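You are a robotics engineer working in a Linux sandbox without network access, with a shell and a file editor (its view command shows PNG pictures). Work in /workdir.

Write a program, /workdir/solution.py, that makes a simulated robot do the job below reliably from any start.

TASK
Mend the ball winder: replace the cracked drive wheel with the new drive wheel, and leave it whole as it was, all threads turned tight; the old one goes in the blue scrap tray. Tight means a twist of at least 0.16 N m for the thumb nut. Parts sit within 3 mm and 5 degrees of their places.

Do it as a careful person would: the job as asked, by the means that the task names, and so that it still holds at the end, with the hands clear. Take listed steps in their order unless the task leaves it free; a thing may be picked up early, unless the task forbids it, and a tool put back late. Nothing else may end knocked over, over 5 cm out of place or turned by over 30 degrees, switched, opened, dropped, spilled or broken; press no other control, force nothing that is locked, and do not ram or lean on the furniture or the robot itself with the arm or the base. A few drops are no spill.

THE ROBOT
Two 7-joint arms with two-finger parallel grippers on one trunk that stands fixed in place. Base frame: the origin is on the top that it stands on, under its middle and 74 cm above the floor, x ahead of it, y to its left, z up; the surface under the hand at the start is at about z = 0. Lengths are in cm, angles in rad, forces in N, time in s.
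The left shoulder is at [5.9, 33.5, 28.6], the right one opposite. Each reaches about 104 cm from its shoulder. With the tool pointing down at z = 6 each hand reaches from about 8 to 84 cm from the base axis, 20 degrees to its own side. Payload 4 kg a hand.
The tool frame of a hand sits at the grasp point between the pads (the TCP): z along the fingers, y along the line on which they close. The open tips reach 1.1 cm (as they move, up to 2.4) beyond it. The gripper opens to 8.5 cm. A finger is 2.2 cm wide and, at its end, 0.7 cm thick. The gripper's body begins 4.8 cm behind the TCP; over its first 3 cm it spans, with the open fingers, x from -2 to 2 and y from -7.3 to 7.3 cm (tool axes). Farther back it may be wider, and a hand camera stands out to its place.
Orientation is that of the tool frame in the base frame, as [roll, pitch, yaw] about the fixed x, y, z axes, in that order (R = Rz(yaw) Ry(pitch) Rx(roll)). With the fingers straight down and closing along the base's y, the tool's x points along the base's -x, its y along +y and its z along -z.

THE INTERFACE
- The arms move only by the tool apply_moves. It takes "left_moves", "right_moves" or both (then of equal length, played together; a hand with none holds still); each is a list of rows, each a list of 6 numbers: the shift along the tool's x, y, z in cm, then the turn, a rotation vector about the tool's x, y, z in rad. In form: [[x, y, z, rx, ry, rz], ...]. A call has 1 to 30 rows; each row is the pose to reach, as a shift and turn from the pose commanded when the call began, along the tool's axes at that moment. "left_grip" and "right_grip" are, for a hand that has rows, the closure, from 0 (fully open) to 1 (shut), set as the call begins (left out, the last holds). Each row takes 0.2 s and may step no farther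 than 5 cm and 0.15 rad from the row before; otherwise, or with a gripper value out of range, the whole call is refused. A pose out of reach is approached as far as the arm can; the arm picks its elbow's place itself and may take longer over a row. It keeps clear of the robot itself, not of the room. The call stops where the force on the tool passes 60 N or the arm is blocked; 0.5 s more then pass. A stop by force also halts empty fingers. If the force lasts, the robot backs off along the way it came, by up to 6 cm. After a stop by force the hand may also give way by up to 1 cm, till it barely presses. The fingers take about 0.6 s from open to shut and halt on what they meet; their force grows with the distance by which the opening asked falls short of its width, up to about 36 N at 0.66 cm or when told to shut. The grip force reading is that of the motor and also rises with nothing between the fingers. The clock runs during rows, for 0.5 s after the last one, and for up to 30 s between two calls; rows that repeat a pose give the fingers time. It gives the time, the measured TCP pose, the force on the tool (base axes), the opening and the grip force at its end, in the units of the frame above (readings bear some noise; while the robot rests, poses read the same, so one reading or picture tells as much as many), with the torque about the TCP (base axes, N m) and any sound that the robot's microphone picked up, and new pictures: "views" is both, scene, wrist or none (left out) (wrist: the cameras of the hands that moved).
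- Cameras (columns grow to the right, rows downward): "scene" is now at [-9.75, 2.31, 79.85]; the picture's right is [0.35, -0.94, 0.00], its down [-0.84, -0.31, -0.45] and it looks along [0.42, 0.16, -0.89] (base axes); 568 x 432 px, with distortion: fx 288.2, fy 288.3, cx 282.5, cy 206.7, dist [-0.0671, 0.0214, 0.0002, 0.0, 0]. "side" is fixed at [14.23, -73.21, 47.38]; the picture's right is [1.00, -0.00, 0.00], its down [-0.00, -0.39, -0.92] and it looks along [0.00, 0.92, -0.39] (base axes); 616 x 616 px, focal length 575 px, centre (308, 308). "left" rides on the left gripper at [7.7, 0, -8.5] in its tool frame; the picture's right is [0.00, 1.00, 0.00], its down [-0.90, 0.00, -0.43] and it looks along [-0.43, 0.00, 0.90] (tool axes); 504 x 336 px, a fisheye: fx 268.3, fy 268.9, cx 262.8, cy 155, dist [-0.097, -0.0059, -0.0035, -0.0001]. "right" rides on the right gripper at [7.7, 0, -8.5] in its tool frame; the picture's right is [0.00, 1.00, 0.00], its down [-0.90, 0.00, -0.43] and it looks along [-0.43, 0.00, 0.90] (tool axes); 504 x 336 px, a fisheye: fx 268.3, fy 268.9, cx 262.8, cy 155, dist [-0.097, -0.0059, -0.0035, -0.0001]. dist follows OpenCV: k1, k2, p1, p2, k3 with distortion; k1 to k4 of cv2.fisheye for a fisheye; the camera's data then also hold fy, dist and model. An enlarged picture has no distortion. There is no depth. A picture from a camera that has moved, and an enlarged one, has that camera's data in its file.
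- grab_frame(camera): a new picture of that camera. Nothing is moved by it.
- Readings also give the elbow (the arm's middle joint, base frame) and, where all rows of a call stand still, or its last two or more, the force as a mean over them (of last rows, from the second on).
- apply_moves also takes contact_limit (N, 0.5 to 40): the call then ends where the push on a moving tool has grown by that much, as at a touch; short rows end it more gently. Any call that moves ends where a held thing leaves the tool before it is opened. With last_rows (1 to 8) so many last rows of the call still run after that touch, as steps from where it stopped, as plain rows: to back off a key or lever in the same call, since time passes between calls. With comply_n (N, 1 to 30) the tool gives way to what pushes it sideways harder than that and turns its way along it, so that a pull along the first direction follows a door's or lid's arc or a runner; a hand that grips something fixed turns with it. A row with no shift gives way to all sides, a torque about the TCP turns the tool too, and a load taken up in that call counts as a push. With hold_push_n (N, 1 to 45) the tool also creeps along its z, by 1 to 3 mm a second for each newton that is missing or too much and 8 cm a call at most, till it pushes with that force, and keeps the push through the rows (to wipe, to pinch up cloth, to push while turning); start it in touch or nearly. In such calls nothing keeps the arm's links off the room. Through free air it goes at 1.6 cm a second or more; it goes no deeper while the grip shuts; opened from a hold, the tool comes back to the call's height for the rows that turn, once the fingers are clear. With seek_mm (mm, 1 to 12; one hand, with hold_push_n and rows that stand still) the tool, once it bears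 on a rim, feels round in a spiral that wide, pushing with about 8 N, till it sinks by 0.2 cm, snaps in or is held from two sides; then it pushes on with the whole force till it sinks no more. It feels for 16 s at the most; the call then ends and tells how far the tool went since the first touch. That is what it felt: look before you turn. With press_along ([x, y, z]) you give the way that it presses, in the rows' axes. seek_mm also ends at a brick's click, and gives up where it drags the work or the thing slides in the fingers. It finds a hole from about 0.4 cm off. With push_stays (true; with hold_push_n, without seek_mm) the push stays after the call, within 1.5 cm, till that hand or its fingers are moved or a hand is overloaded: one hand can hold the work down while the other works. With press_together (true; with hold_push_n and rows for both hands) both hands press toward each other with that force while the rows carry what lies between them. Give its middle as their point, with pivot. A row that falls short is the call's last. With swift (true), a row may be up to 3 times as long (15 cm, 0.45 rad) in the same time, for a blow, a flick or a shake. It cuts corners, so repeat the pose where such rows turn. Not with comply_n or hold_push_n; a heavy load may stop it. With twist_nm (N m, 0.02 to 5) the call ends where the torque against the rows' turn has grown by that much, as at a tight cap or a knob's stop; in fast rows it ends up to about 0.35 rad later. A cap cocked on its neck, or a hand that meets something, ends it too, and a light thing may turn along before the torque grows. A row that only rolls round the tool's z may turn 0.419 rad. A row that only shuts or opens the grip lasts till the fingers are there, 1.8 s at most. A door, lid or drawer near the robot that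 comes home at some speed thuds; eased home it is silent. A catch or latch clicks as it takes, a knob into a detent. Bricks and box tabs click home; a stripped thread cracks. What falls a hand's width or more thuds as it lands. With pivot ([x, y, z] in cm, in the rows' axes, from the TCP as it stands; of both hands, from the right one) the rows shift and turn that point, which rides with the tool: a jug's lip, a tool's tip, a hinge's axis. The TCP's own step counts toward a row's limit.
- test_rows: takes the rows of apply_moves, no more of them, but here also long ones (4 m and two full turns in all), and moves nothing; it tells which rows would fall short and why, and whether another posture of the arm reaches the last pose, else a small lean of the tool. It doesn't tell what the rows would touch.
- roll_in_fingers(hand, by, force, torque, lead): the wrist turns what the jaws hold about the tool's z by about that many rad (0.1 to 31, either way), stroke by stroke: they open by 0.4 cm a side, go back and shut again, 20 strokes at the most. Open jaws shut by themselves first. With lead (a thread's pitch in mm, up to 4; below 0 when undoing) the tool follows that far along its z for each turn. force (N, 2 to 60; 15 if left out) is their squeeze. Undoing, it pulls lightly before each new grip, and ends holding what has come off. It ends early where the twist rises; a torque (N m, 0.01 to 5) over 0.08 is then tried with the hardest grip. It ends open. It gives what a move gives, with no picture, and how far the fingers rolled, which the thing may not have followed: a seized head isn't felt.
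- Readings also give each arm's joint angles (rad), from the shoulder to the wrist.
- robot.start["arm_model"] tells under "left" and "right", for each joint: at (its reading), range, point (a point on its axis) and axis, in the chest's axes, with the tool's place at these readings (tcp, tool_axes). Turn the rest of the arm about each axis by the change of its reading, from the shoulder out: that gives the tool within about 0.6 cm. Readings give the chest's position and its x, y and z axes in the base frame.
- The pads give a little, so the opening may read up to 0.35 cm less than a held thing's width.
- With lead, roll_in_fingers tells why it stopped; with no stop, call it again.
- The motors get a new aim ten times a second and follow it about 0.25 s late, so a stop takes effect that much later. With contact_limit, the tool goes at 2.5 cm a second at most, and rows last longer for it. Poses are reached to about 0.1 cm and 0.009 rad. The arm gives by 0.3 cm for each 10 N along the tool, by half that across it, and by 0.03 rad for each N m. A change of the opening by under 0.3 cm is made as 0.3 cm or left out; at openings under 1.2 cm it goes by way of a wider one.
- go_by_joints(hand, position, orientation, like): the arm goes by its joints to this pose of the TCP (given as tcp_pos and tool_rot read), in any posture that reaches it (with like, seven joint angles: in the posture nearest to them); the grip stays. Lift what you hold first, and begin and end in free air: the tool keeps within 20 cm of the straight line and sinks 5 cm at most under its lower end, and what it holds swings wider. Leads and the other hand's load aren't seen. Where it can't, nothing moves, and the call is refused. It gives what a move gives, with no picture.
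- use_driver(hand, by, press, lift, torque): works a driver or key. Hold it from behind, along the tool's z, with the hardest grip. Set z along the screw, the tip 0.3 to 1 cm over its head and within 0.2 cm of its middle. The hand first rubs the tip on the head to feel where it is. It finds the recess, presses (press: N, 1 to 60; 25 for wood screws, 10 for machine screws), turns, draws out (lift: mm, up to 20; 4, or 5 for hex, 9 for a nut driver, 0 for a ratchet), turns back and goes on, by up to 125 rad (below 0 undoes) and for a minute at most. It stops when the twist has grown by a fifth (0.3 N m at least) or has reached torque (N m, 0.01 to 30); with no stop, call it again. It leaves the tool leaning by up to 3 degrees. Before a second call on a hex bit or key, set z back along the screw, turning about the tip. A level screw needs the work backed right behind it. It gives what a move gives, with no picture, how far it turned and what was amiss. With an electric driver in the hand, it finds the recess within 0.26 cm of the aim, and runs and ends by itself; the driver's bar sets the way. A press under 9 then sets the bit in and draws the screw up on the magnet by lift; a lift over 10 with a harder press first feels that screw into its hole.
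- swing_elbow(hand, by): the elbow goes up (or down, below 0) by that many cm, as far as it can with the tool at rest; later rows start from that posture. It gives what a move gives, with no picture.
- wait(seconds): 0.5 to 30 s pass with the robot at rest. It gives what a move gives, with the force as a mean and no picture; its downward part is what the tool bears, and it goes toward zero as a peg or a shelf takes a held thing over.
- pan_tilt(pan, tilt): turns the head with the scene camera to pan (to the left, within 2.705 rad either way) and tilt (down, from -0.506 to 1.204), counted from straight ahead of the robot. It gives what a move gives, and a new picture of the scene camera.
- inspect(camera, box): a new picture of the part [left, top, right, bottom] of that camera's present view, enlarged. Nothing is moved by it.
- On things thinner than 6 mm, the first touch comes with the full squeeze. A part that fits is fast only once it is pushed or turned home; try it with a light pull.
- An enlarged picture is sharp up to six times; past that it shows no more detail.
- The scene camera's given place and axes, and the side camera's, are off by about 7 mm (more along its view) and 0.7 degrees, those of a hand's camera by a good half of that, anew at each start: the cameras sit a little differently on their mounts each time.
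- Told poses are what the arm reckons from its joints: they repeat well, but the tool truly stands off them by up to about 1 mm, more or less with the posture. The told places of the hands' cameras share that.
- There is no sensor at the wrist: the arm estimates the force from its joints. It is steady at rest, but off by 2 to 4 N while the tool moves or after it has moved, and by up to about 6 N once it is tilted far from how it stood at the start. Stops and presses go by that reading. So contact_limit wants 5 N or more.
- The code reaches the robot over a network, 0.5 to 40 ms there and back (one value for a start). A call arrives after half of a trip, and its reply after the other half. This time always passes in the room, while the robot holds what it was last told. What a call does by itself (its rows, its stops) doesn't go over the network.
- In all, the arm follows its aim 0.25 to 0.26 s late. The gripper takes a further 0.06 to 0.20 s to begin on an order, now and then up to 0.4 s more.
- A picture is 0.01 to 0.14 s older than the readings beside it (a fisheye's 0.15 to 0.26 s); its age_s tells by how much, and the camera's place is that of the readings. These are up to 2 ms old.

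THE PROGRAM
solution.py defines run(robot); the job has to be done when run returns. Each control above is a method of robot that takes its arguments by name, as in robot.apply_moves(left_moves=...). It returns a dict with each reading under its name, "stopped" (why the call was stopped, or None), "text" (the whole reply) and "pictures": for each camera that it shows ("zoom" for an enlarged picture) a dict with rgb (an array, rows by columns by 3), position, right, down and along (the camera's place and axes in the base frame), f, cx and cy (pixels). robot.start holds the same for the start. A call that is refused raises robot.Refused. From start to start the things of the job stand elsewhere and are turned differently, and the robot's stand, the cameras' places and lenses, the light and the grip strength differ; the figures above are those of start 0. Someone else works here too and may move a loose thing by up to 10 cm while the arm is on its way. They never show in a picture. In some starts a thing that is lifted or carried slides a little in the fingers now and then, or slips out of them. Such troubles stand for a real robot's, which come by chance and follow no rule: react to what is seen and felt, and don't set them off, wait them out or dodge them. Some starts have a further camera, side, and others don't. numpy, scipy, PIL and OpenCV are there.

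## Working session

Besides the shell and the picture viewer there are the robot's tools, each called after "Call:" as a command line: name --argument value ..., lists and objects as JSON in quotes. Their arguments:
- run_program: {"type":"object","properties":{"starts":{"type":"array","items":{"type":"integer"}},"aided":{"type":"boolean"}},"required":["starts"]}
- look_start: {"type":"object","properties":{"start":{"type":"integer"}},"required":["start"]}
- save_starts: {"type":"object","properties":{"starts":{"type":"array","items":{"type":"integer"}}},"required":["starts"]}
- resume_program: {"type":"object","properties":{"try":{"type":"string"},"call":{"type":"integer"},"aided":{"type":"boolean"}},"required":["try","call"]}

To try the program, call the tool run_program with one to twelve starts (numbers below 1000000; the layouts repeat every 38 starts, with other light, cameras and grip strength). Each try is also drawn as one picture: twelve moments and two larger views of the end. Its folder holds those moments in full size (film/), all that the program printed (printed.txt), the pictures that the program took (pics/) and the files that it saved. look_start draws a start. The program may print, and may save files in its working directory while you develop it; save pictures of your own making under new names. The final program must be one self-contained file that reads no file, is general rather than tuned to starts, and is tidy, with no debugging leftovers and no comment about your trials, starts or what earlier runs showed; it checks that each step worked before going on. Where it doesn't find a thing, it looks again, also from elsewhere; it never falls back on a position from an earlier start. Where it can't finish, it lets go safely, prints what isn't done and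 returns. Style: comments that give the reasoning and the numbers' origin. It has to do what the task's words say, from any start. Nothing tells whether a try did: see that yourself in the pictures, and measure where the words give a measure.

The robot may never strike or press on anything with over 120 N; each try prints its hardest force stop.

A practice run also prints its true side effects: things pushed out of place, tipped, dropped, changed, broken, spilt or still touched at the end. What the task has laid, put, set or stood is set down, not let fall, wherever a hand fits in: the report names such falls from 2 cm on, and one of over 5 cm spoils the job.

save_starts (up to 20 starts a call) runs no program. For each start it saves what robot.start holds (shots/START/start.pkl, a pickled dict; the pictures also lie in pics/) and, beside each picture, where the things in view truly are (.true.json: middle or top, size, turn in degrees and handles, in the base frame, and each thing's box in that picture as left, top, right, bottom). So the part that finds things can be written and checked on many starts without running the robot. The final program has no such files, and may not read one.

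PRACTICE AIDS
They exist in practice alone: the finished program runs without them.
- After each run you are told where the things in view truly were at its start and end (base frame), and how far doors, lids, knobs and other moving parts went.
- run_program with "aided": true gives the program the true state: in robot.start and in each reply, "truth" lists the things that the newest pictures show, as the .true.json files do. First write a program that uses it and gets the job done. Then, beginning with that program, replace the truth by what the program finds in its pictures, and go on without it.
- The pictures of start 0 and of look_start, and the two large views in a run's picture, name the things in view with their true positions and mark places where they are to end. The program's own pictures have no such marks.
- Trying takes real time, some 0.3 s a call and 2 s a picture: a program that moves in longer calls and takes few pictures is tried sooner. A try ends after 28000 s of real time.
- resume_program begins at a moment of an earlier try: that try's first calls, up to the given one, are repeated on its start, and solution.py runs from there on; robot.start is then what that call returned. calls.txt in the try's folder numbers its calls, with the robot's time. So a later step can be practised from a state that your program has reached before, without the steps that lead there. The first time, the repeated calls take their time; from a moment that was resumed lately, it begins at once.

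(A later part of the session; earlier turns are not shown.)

View /workdir/v/m.png

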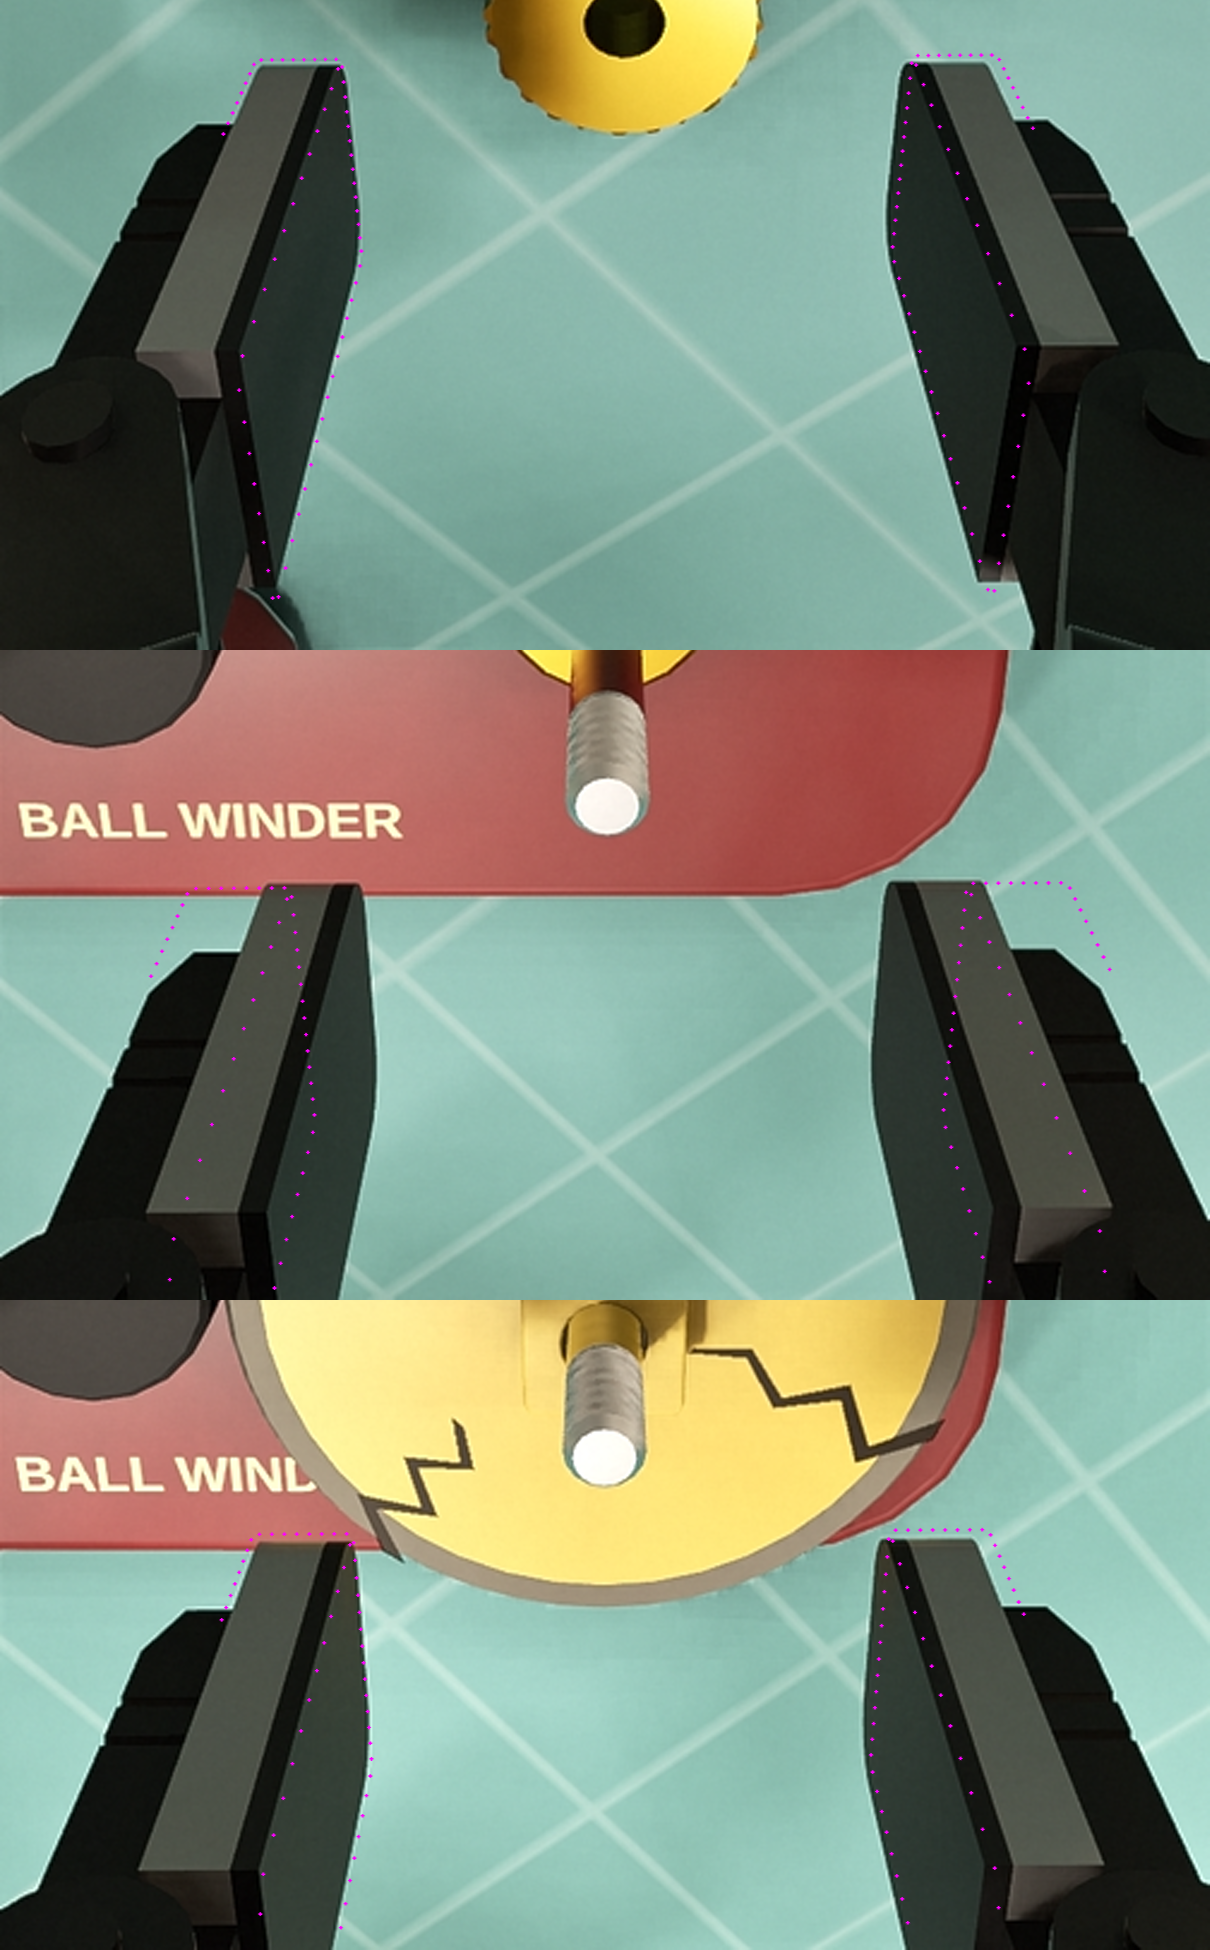

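```bash
cd /workdir; ls; cat src/a_vision.py; cat lib2.py
```

```text
dev.py
dims.py
fing.py
lib0.py
lib1.py
lib2.py
mont.py
pics
runs
shots
solution.py
src
start0
tab.py
v
x0.npy
import time

import cv2
import numpy as np
from scipy import ndimage
from scipy.optimize import least_squares
from scipy.spatial.transform import Rotation


# ---------------------------------------------------------------------------------------------
# Poses: 4 x 4 matrices, lengths in cm
# ---------------------------------------------------------------------------------------------

def wrap(angle, period=2 * np.pi):
    return (angle + period / 2) % period - period / 2


def pose_of(place=(0, 0, 0), turn=(0, 0, 0)):
    """The pose with this origin and this rotation vector."""
    pose = np.eye(4)
    pose[:3, :3] = cv2.Rodrigues(np.asarray(turn, float))[0]
    pose[:3, 3] = place
    return pose


def upright(x, y, z=0.0, yaw=0.0):
    return pose_of((x, y, z), (0, 0, yaw))


def moved(pose, points):
    return np.asarray(points, float) @ pose[:3, :3].T + pose[:3, 3]


def shifted(pose, shift):
    """The same pose, shifted along the base axes."""
    return pose_of(shift) @ pose


def raised(pose, height):
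    return shifted(pose, (0, 0, height))


def yaw_of(pose):
    return np.arctan2(pose[1, 0], pose[0, 0])


def tilt_of(pose):
    return np.arccos(np.clip(pose[2, 2], -1, 1))


def turn_of(pose):
    return Rotation.from_matrix(pose[:3, :3]).as_rotvec()


inverse = np.linalg.inv


# ---------------------------------------------------------------------------------------------
# Shapes: the edges that a camera can see, and the convex prisms that can hide them
# ---------------------------------------------------------------------------------------------

def circle(radius, x=0.0, y=0.0, corners=24):
    angle = np.arange(corners) * 2 * np.pi / corners
    return np.c_[x + radius * np.cos(angle), y + radius * np.sin(angle)]


def box(x0, x1, y0, y1, rounding=0.0):
    """A rectangle's outline, anticlockwise."""
    if not rounding:
        return np.array([[x1, y1], [x0, y1], [x0, y0], [x1, y0]], float)
    arc = np.linspace(0, np.pi / 2, 7)
    middles = box(x0 + rounding, x1 - rounding, y0 + rounding, y1 - rounding)
    return np.vstack([middle + rounding * np.c_[np.cos(arc + i * np.pi / 2), np.sin(arc + i * np.pi / 2)]
                      for i, middle in enumerate(middles)])


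def rim(outline, z, count):
    """`count` points with their tangents, evenly spread along an outline at height z."""
    side = np.roll(outline, -1, axis=0) - outline
    length = np.linalg.norm(side, axis=1)
    end = np.cumsum(length)
    at = (np.arange(count) + 0.5) * end[-1] / count
    i = np.searchsorted(end, at)
    tangent = side[i] / length[i, None]
    point = outline[i] + tangent * (at - end[i] + length[i])[:, None]
    return np.c_[point, np.full(count, z), tangent, np.zeros(count)]


def ring(radius, z, count, x=0.0):
    return rim(circle(radius, x, corners=2 * count + 1), z, count)


class Shape:
    def __init__(self, rims, prisms):
        edges = np.vstack(rims) if rims else np.zeros((0, 6))
        self.points, self.tangents = edges[:, :3], edges[:, 3:]
        self.prisms = prisms  # each (outline, foot, top)
        self.faces = []       # of each prism: outward normals and their distances
        for outline, foot, top in prisms:
            side = np.roll(outline, -1, axis=0) - outline
            normal = np.c_[side[:, 1], -side[:, 0]] / np.linalg.norm(side, axis=1)[:, None]
            self.faces.append((np.r_[np.c_[normal, np.zeros(len(normal))], [[0, 0, 1], [0, 0, -1]]],
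                               np.r_[(normal * outline).sum(axis=1), top, -foot]))

    def hides(self, pose, points, eye):
        """Which points this shape covers as seen from `eye`. A ray has to run 1.2 mm through a
        prism, so that the shape's own edges, which rays only graze, stay visible."""
        back = inverse(pose)
        start = moved(back, points)
        ray = moved(back, eye) - start
        hidden = np.zeros(len(start), bool)
        for normal, distance in self.faces:
            rate = ray @ normal.T
            rate[np.abs(rate) < 1e-9] = 1e-9
            meets = (distance - start @ normal.T) / rate
            enters = np.where(rate < 0, meets, 0).max(axis=1)
            leaves = np.where(rate > 0, meets, 1).min(axis=1)
            hidden |= (leaves - enters) * np.linalg.norm(ray, axis=1) > 0.12
        return hidden


# ---------------------------------------------------------------------------------------------
# Pictures, and fitting shapes to their edges
# ---------------------------------------------------------------------------------------------

class Picture:
    def __init__(self, data, correction=np.eye(4), blinds=()):
        self.data = data
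        self.rgb = data["rgb"]
        self.blinds = list(blinds)  # (shape, pose) of what stood before the lens, such as fingers
        self.told = np.eye(4)
        axes = np.array([data["right"], data["down"], data["along"]], float).T
        self.told[:3, :3] = Rotation.from_matrix(axes).as_matrix()
        self.told[:3, 3] = data["position"]
        self.pose = self.told @ correction
        lab = cv2.cvtColor(self.rgb.astype(np.float32) / 255, cv2.COLOR_RGB2Lab)
        self.lab = cv2.GaussianBlur(lab, (0, 0), 0.8)

    @property
    def eye(self):
        return self.pose[:3, 3]

    def project(self, points, pose=None):
        return project(self.data, self.pose if pose is None else pose, points)

    def shows(self, pixels, margin=0):
        height, width = self.rgb.shape[:2]
        u, v = pixels[..., 0], pixels[..., 1]
        return (u >= margin) & (v >= margin) & (u <= width - 1 - margin) & (v <= height - 1 - margin)

    def sample(self, image, pixels):
        """Values of an image of this picture's size at an array of pixels of any shape."""
        flat = np.nan_to_num(pixels.reshape(-1, 2), nan=-1e4).astype(np.float32)
        count = len(flat)
        grid = np.resize(flat, (count // 1024 + 1, 1024, 2))  # remap wants sides under 32768
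        values = cv2.remap(image, grid, None, cv2.INTER_LINEAR, borderMode=cv2.BORDER_REPLICATE)
        return values.reshape(-1, *image.shape[2:])[:count].reshape(pixels.shape[:-1] + image.shape[2:])

    def visible(self, shape, pose, others=()):
        points = moved(pose, shape.points)
        seen = self.shows(self.project(points), 3)
        for blind, place in [(shape, pose), *others, *self.blinds]:
            seen[seen] = ~blind.hides(place, points[seen], self.eye)
        return seen

    def across(self, points, tangents):
        """Where edge points fall in the picture, the edge's normal there, and pixels per cm."""
        pixel = self.project(points)
        run = self.project(points + 0.01 * tangents) - pixel
        normal = run[..., ::-1] * [1, -1] / np.maximum(np.linalg.norm(run, axis=-1), 1e-9)[..., None]
        return pixel, normal, self.data["f"] / np.linalg.norm(points - self.eye, axis=-1)

    def edges_near(self, points, tangents, reach):
        """The best colour edge within `reach` cm across each model edge point:
        its pixel, its normal, pixels per cm, and a trust from 0 to 1."""
        pixel, normal, scale = self.across(points, tangents)
        half = max(3, int(np.ceil(reach * np.median(scale))))
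        step = np.arange(-half - 2, half + 3)
        line = pixel[:, None] + step[:, None] * normal[:, None]
        aside = (normal[:, ::-1] * [1, -1])[:, None]
        profile = np.mean([self.sample(self.lab, line + k * aside) for k in (-1.5, 0, 1.5)], axis=0)
        slope = np.linalg.norm(profile[:, 2:] - profile[:, :-2], axis=2) / 2
        before, here, after = slope[:, :-2], slope[:, 1:-1], slope[:, 2:]
        step = step[2:-2]
        trust = np.where((here >= before) & (here > after), here ** 2 / (here ** 2 + FAINT_EDGE ** 2), 0)
        best = np.argmax(trust * np.exp(-(step / half) ** 2), axis=1)
        row = np.arange(len(best))
        a, b, c = before[row, best], here[row, best], after[row, best]
        offset = step[best] + np.clip(0.5 * (a - c) / np.minimum(a - 2 * b + c, -1e-6), -0.5, 0.5)
        return pixel + offset[:, None] * normal, normal, scale, trust[row, best]


FAINT_EDGE = 1.0  # Lab units per pixel: about three times the cameras' grain


def project(lens, pose, points):
    """Pixels of points for a pinhole, radial or fisheye lens; NaN where they lie out of its view."""
    local = (np.asarray(points, float) - pose[:3, 3]) @ pose[:3, :3]
    x, y, z = local[..., 0], local[..., 1], local[..., 2]
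    off = np.hypot(x, y) + 1e-12
    angle = np.arctan2(off, z)
    k = lens.get("dist")
    if lens.get("model") == "fisheye":
        radius = angle * (1 + angle ** 2 * (k[0] + angle ** 2 * (k[1] + angle ** 2 * (k[2] + angle ** 2 * k[3]))))
        radius = np.where(angle < 1.05, radius, np.nan)  # the image circle ends near 60 degrees
    else:
        radius = np.where(angle < 1.2, np.tan(angle), np.nan)
        if k is not None:
            radius = radius * (1 + radius ** 2 * (k[0] + radius ** 2 * (k[1] + radius ** 2 * k[4])))
    return np.stack([lens["f"] * x / off * radius + lens["cx"] - 0.5,
                     lens.get("fy", lens["f"]) * y / off * radius + lens["cy"] - 0.5], axis=-1)
import numpy as np, cv2, time
from scipy.spatial.transform import Rotation as Rot
SH={'left':np.array([6,33.]),'right':np.array([6,-33.])}
def wrap(a): return (a+np.pi)%(2*np.pi)-np.pi
def rpy(r): return Rot.from_euler('xyz',r).as_matrix()
def head(R): return np.arctan2(R[0,1],-R[1,1])
def down(yaw,lean=0.):
    c,s=np.cos(yaw),np.sin(yaw)
    return np.array([[c,s,0],[s,-c,0],[0,0,-1.]])@Rot.from_rotvec([0,lean,0]).as_matrix()
def proj(c,P):
    P=np.atleast_2d(P)-c['position']
    x,y,z=P@c['right'],P@c['down'],P@c['along']
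    m=c.get('model')
    if m=='fisheye':
        r=np.hypot(x,y)+1e-12; t=np.arctan2(r,z); k=c['dist']
        td=t*(1+k[0]*t**2+k[1]*t**4+k[2]*t**6+k[3]*t**8); a,b=x/r*td,y/r*td
    else:
        a,b=x/z,y/z
        if m=='radial':
            k=c['dist']; r2=a*a+b*b; g=1+k[0]*r2+k[1]*r2**2+k[4]*r2**3
            a,b=a*g+2*k[2]*a*b+k[3]*(r2+2*a*a),b*g+k[2]*(r2+2*b*b)+2*k[3]*a*b
    return np.c_[c['f']*a+c['cx'],c.get('fy',c['f'])*b+c['cy']]
class Fail(Exception): pass
class A:
    def __init__(s,robot,budget=300,secs=900):
        s.r=robot; s.last=robot.start; s.n=0; s.t0=time.time(); s.budget=budget; s.secs=secs; s.mount={}; s.real={}
    def call(s,name,**k):
        s.n+=1
        if s.n>s.budget or time.time()-s.t0>s.secs: raise Fail('budget')
        t=time.time(); r=getattr(s.r,name)(**k); e=s.real.setdefault(name,[0,0.]); e[0]+=1; e[1]+=time.time()-t
        if 'left_tcp_pos' in r: s.last=r
        return r
    def pose(s,h): return np.array(s.last[h+'_tcp_pos']),rpy(s.last[h+'_tool_rot'])
    def az(s,h,p): return np.arctan2(*(np.array(p[:2])-SH[h])[::-1])
    def path(s,h,p,yaw,lean=0,step=3.,rs=0.14):
        p0,R0=s.pose(h); p=np.array(p,float); y0=head(R0)
        q=s.last[h+'_joint angles'][6]*(1 if h=='right' else -1); f0=q+wrap(y0-s.az(h,p0)-q)
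        d=wrap(yaw-s.az(h,p))-f0+wrap(s.az(h,p)-s.az(h,p0))
        E=Rot.from_matrix(down(y0).T@R0).as_rotvec(); E1=np.array([0,lean,0])
        n=int(max(1,np.ceil(np.linalg.norm(p-p0)/step),np.ceil((abs(d)+np.linalg.norm(E1-E))/rs)))
        return [(p0+(p-p0)*t,down(y0+d*t)@Rot.from_rotvec(E+(E1-E)*t).as_matrix()) for t in np.arange(1,n+1)/n]
    @staticmethod
    def rows(base,P): return [[float(v) for v in np.r_[base[1].T@(p-base[0]),Rot.from_matrix(base[1].T@R).as_rotvec()]] for p,R in P]
    def go(s,h,p,yaw,lean=0,step=3.,grip=None,**kw):
        P=s.path(h,p,yaw,lean,step); base=s.pose(h)
        for i in range(0,len(P),20):
            a={h+'_moves':s.rows(base,P[i:i+20])}
            if grip is not None: a[h+'_grip']=grip
            r=s.call('apply_moves',**a,**kw); base=P[i:i+20][-1]
            if r['stopped']: return r
            if np.linalg.norm(s.pose(h)[0]-base[0])>1 and 'hold_push_n' not in kw: brief(r,h,'SHORT'); raise Fail('short')
        return r
    def grip(s,h,gap): return s.call('apply_moves',**{h+'_moves':[[0]*6],h+'_grip':float(np.clip(1-gap/8.5,0,1))})
    def cam(s,h):
        p,R=s.pose(h)
        if h not in s.mount:
            s.mount[h]=s.call('grab_frame',camera=h)['pictures'][h],p,R
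        c,p0,R0=s.mount[h]; Q=R@R0.T
        return dict(c,position=p+Q@(c['position']-p0),right=Q@c['right'],down=Q@c['down'],along=Q@c['along'])
    def snap(s,h,P,half=70):
        s.call('wait',seconds=0.5)
        u,v=proj(s.cam(h),P)[0]
        r=s.call('inspect',camera=h,box=[int(max(0,u-half)),int(max(0,v-half)),int(min(504,u+half)),int(min(336,v+half))])
        return r
def roll(a,h,by,dz=0,grip=None,rs=0.4,**kw):
    n=int(np.ceil(abs(by)/rs)); k={h+'_moves':[[0,0,dz*(i+1)/n,0,0,by*(i+1)/n] for i in range(n)]}
    if grip is not None: k[h+'_grip']=grip
    return a.call('apply_moves',**k,**kw)
def tcp(xy,z,yaw,lean):
    R=down(yaw,lean); return np.array([*xy,z+0.65*np.cos(lean)+1.1*abs(np.sin(lean))])-1.73*R[:,2]
def brief(r,h='right',tag=''):
    extra=[l for l in r['text'].split('\n') if not l.startswith(('time','left_','right_','chest','head')) and 'joints allow' not in l]
    print(tag,'t',r['time'],'p',r[h+'_tcp_pos'],'rot',r[h+'_tool_rot'],'F',r[h+'_force'],'T',r[h+'_ft_torque'],'gap',r[h+'_finger_gap'],r[h+'_finger_force'],'q',np.round(r[h+'_joint angles'],2).tolist(),'STOP' if r['stopped'] else '',[e[:230] for e in extra] or '')
def truth(r,*names):
    print('   true',[(t['name'],t['centre'],t['yaw'],t['tilt']) for t in r.get('truth',[]) if t['name'] in names])
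ALL=('thumb nut','ball winder base','crank','collar','cracked drive wheel','drive wheel')
def run(robot):
    a=A(robot)
    try: main(a)
    finally: print('real',a.real,time.time()-a.t0)
```

```bash
cd /workdir; cat dev.py mont.py dims.py fing.py tab.py; ls runs; ls shots | head -30; ls shots/0 shots/0/pics
```

```text
import json,cv2,numpy as np,glob
def load(f):
    d=json.load(open(f[:-4]+'.json')); d['rgb']=cv2.imread(f)[:,:,::-1].copy()
    return d
def draw(pic,things,k=1.5,others=()):
    im=cv2.resize(pic.rgb[:,:,::-1].copy(),None,fx=k,fy=k,interpolation=cv2.INTER_CUBIC)
    for i,(s,p) in enumerate(things):
        v=pic.visible(s,p,[t for j,t in enumerate(things) if j!=i]+list(others))
        P=s.points[v]@p[:3,:3].T+p[:3,3]
        for u in (pic.project(P)+0.5)*k-0.5: cv2.circle(im,(int(u[0]*16),int(u[1]*16)),20,(255,0,255),-1,cv2.LINE_AA,4)
    return im
import sys,cv2,numpy as np
def mont(files,cols,out,scale=1.0,labels=None):
    ims=[cv2.imread(f) if isinstance(f,str) else f for f in files]
    h=max(i.shape[0] for i in ims); w=max(i.shape[1] for i in ims)
    rows=(len(ims)+cols-1)//cols
    M=np.zeros((rows*h,cols*w,3),np.uint8)
    for k,i in enumerate(ims):
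        i=i.copy()
        if labels: cv2.putText(i,str(labels[k]),(4,16),0,0.55,(0,255,255),2)
        M[k//cols*h:k//cols*h+i.shape[0],k%cols*w:k%cols*w+i.shape[1]]=i
    if scale!=1: M=cv2.resize(M,None,fx=scale,fy=scale,interpolation=cv2.INTER_AREA if scale<1 else cv2.INTER_CUBIC)
    cv2.imwrite(out,M)
if __name__=='__main__':
    mont(sys.argv[4:],int(sys.argv[1]),sys.argv[3],float(sys.argv[2]),[f.split('/')[-1][:-4] for f in sys.argv[4:]])
exec(open('src/a_vision.py').read())
from dev import *
from mont import mont
D=dict(bx0=-17.05,bx1=5.45,bw=5.17,br=3.0,bz=1.5,ix=-6.15,ir=1.55,iz=4.1,wr=1.33,wz=2.8,az=8.18,ar=0.3,
  disc=4.0,tyre=4.47,tz=1.15,tb=0.25,hub=0.9,hole=0.45,nr=1.4,nh=0.42,cr=1.3,ch=0.44,sq=0.97,kx=5.75,kr=0.89,kz=4.5,cx0=-1.6,cx1=1.9,cw=1.6,ex=5.75,er=1.18)
def shapes(D):
    g=type('o',(),D)
    bo=box(g.bx0,g.bx1,-g.bw,g.bw,g.br)
    base=Shape([rim(bo,g.bz,160),ring(g.ir,g.iz,40,g.ix),ring(g.wr,g.wz,40),ring(g.ar,g.az,16)],
       [(bo,0,g.bz),(circle(g.ir,g.ix),2.8,g.iz),(circle(g.wr),0,g.wz),(circle(0.4),0,g.az),(circle(3.3,-11.3),0,13.8)])
    hb=box(-g.hub,g.hub,-g.hub,g.hub)
    wheel=Shape([ring(g.disc,1.4,90),ring(g.tyre,g.tz,60),ring(g.tyre,g.tb,60),rim(hb,2.8,32),rim(hb,1.4,32),ring(g.hole,2.8,16)],[(circle(4.5,corners=40),0,1.4),(hb,1.4,2.8)])
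    a=np.linspace(-1.48,1.48,9)
    co=np.vstack([np.c_[g.ex+g.er*np.cos(a),g.er*np.sin(a)],[[g.cx1,g.cw]],box(g.cx0,g.cx1,-g.cw,g.cw,0.4)[7:21],[[g.cx1,-g.cw]]])
    sq=box(-g.sq,g.sq,-g.sq,g.sq)
    crank=Shape([rim(co,1.4,90),rim(co,0,60),rim(sq,1.4,32),ring(g.kr,g.kz,30,g.kx)],[(co,0,1.4),(circle(0.98,g.kx),1.4,4.2)])
    collar=Shape([ring(g.cr,0.9,48),ring(g.cr,0,36),ring(g.ch,0.9,24)],[(circle(1.3),0,0.9)])
    nut=Shape([ring(g.nr,1.4,48),ring(g.nr,0.5,36),ring(g.nh,1.4,24)],[(circle(1.45),0.5,1.4),(circle(1.1),0,0.5)])
    return dict(base=base,wheel=wheel,crank=crank,collar=collar,nut=nut)
Z=dict(base=0,wheel=2.8,crank=4.2,collar=5.6,nut=6.5)
O=['base','wheel','crank','collar','nut']
V=[('007',13,5),('007',16,5),('007',20,5),('007',23,5),('008',135,2),('008',139,2),('008',171,1),('008',174,1),('009',212,2),('009',239,3),('009',261,4)]
L=[('008',96,'nut',30.0,-8.15,0),('008',113,'collar',35,-14,0),('008',130,'crank',31.02,-24,-40),('009',216,'crank',31.02,-24,-40),('009',243,'collar',35,-14,0),('009',265,'nut',30,-8.15,0),('008',178,'wheel',14.3,-16.3,150)]
pics=[Picture(load(f'runs/{v[0]}_start0/pics/{v[1]:03d}_zoom.png')) for v in V+L]
keys=list(D)
def scene(x,i,S):
    o=x[6+len(keys)+3*i:][:3]+(x[-6:-3] if i<4 else x[-3:] if i<len(V) else 0)
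    if i<len(V): return [(S[n],upright(25.4+o[0],8.5+o[1],Z[n],np.radians(-40)+o[2])) for n in O[:V[i][2]]]
    l=L[i-len(V)]; return [(S[l[2]],upright(l[3]+o[0],l[4]+o[1],0,np.radians(l[5])+o[2]))]
x=np.r_[np.zeros(6),list(D.values()),np.zeros(3*len(pics)+6)]; x0=x.copy(); x[:6]=[-0.1478,0.1153,0.374,0.0039,0.0125,-0.0026]; x[-6:]=[-.13,.13,0,-.12,.03,0]
if __name__=='__main__':
  for it,reach in enumerate((0.25,0.2,0.15,0.12,0.1,0.08,0.06,0.06)):
    S=shapes(dict(zip(keys,x[6:]))); M=[]
    for i,p in enumerate(pics):
        p.pose=p.told@pose_of(x[:3],x[3:6]); T=scene(x,i,S)
        for j,(s,ps) in enumerate(T):
            v=p.visible(s,ps,T[:j]+T[j+1:])
            if v.sum(): M.append((i,j,v,*p.edges_near(moved(ps,s.points[v]),s.tangents[v]@ps[:3,:3].T,reach)))
    sd=np.r_[[.4]*3,[.007]*3,[0.002 if it<2 else 0.15]*len(keys),np.tile([0.003,0.003,0.0005],len(V)),np.tile([0.1,0.1,0.02],len(L)),[.2,.2,.02]*2]
    def res(x):
        S=shapes(dict(zip(keys,x[6:]))); C=pose_of(x[:3],x[3:6]); out=[]; T=[scene(x,i,S) for i in range(len(pics))]
        for i,j,v,e,n,sc,w in M:
            s,ps=T[i][j]; r=((pics[i].project(moved(ps,s.points[v]),pics[i].told@C)-e)*n).sum(1)/sc
            k=reach/4; out.append(np.sign(r)*np.sqrt(np.log1p((r/k)**2))*w)
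        return np.r_[np.concatenate(out),(x-x0)/sd]
    x=least_squares(res,x,x_scale=sd,max_nfev=8).x
  print('cam',x[:6].round(4)); print({k:round(float(v),3) for k,v in zip(keys,x[6:])}); print(x[6+len(keys):].reshape(-1,3).round(3))
  S=shapes(dict(zip(keys,x[6:])))
  ims=[draw(p,scene(x,i,S),1.25) for i,p in enumerate(pics)]
  sd=[]
  for f,i,o in (('003_start0/pics/001',0,1),('003_start0/pics/002',0,1),('008_start0/pics/155',6,1)):
    p=Picture(load(f'runs/{f}_zoom.png')); T=scene(x,i,S); y=np.zeros(3)
    for reach in (1.2,0.8,0.5,0.3,0.2,0.1):
        p.pose=p.told@pose_of(y); M=[]
        for j,(s,ps) in enumerate(T):
            v=p.visible(s,ps,T[:j]+T[j+1:])
            if v.sum(): M.append((moved(ps,s.points[v]),*p.edges_near(moved(ps,s.points[v]),s.tangents[v]@ps[:3,:3].T,reach)))
        y=least_squares(lambda y:np.r_[np.concatenate([((p.project(P,p.told@pose_of(y))-e)*n).sum(1)/sc*w for P,e,n,sc,w in M]),y*0.02],y,loss='cauchy',f_scale=reach/4).x
    sd.append(draw(p,T,1.02))
  mont([ims[i] for i in (1,3,7)]+sd,3,'v/m.png')
  np.save('x0.npy',x)
exec(open('src/a_vision.py').read())
from dev import *
from mont import mont
import pickle
def tool(d,h):
    T=np.eye(4); T[:3,:3]=Rotation.from_euler('xyz',d[h+'_tool_rot']).as_matrix(); T[:3,3]=d[h+'_tcp_pos']; return T
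for s in range(6):
    d=pickle.load(open(f'shots/{s}/start.pkl','rb'))
    for h in ('left','right'):
        p=Picture(d['pictures'][h]); m=inverse(tool(d,h))@p.told
        print(s,h,m[:3,3].round(3),m[:3,2].round(4),m[:3,0].round(4),p.data['f'],p.data['cx'],p.data['cy'],p.rgb.shape)
        if s==0 and h=='right': M=m
def tip(gap): return 1.08+np.sqrt(5.715**2-(gap/2-0.49)**2)-4.304
def line(a,b,n):
    a,b=np.array(a,float),np.array(b,float); t=(np.arange(n)+.5)/n
    return np.c_[a+t[:,None]*(b-a),np.tile((b-a)/np.linalg.norm(b-a),(n,1))]
def pads(gap,th=0.75,w=1.1,dg=0,dz=0,L=3.75):
    z=tip(gap)+dz; R=[]
    for s in (1,-1):
        a,b=s*(gap/2+dg),s*(gap/2+dg+th)
        R+=[line((w,a,z),(w,b,z),8),line((w,a,z),(-w,a,z),14),line((-w,a,z),(-w,a,z-L),16),line((w,b,z),(w,b,z-1.2),8),line((w,a,z-L),(-w,a,z-L),8),line((w,a,z),(w,a,z-L),12)]
    return Shape(R,[])
if __name__=='__main__':
  ims=[]
  for f,g in (('008_start0/pics/096',5.04),('008_start0/pics/174',5.04),('008_start0/pics/139',4.05)):
    p=Picture(load(f'runs/{f}_zoom.png'),pose_of([-0.0918,0.1502,0.3527],[0.0026,0.0091,0.0048]))
    ims.append(draw(p,[(pads(g),p.told@inverse(M))],2.4)[560:])
  mont(ims,1,'v/m.png')
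import json,glob,pickle,sys,os
for s in sorted(int(x) for x in os.listdir('shots')):
    T={}
    for f in glob.glob(f'shots/{s}/pics/*.true.json'):
        for t in json.load(open(f))['things']:
            if 'wool' in t['name']: T.setdefault('wool',set()).add(tuple(t['centre'][:2]))
            else: T[t['name']]=t
    d=pickle.load(open(f'shots/{s}/start.pkl','rb'))
    print(s,list(d['pictures']),d['left_tcp_pos'],d['right_tcp_pos'],d['head pan, tilt'],d['chest position'])
    for k,t in T.items():
        if k=='wool': print('    wool',sorted(t))
        else: print('   ',k,t.get('centre',t.get('top')),t['size'],t['yaw'])
002_start1
003_start0
004_start0
005_start0
006_start0
007_start0
008_start0
009_start0
010_start0
011_start0
0
1
10
11
12
13
14
15
16
17
18
19
2
3
4
5
6
7
8
9
shots/0:
pics
start.pkl

shots/0/pics:
000_left.json
000_left.png
000_left.true.json
000_right.json
000_right.png
000_right.true.json
000_scene.json
000_scene.png
000_scene.true.json
000_side.json
000_side.png
000_side.true.json
```

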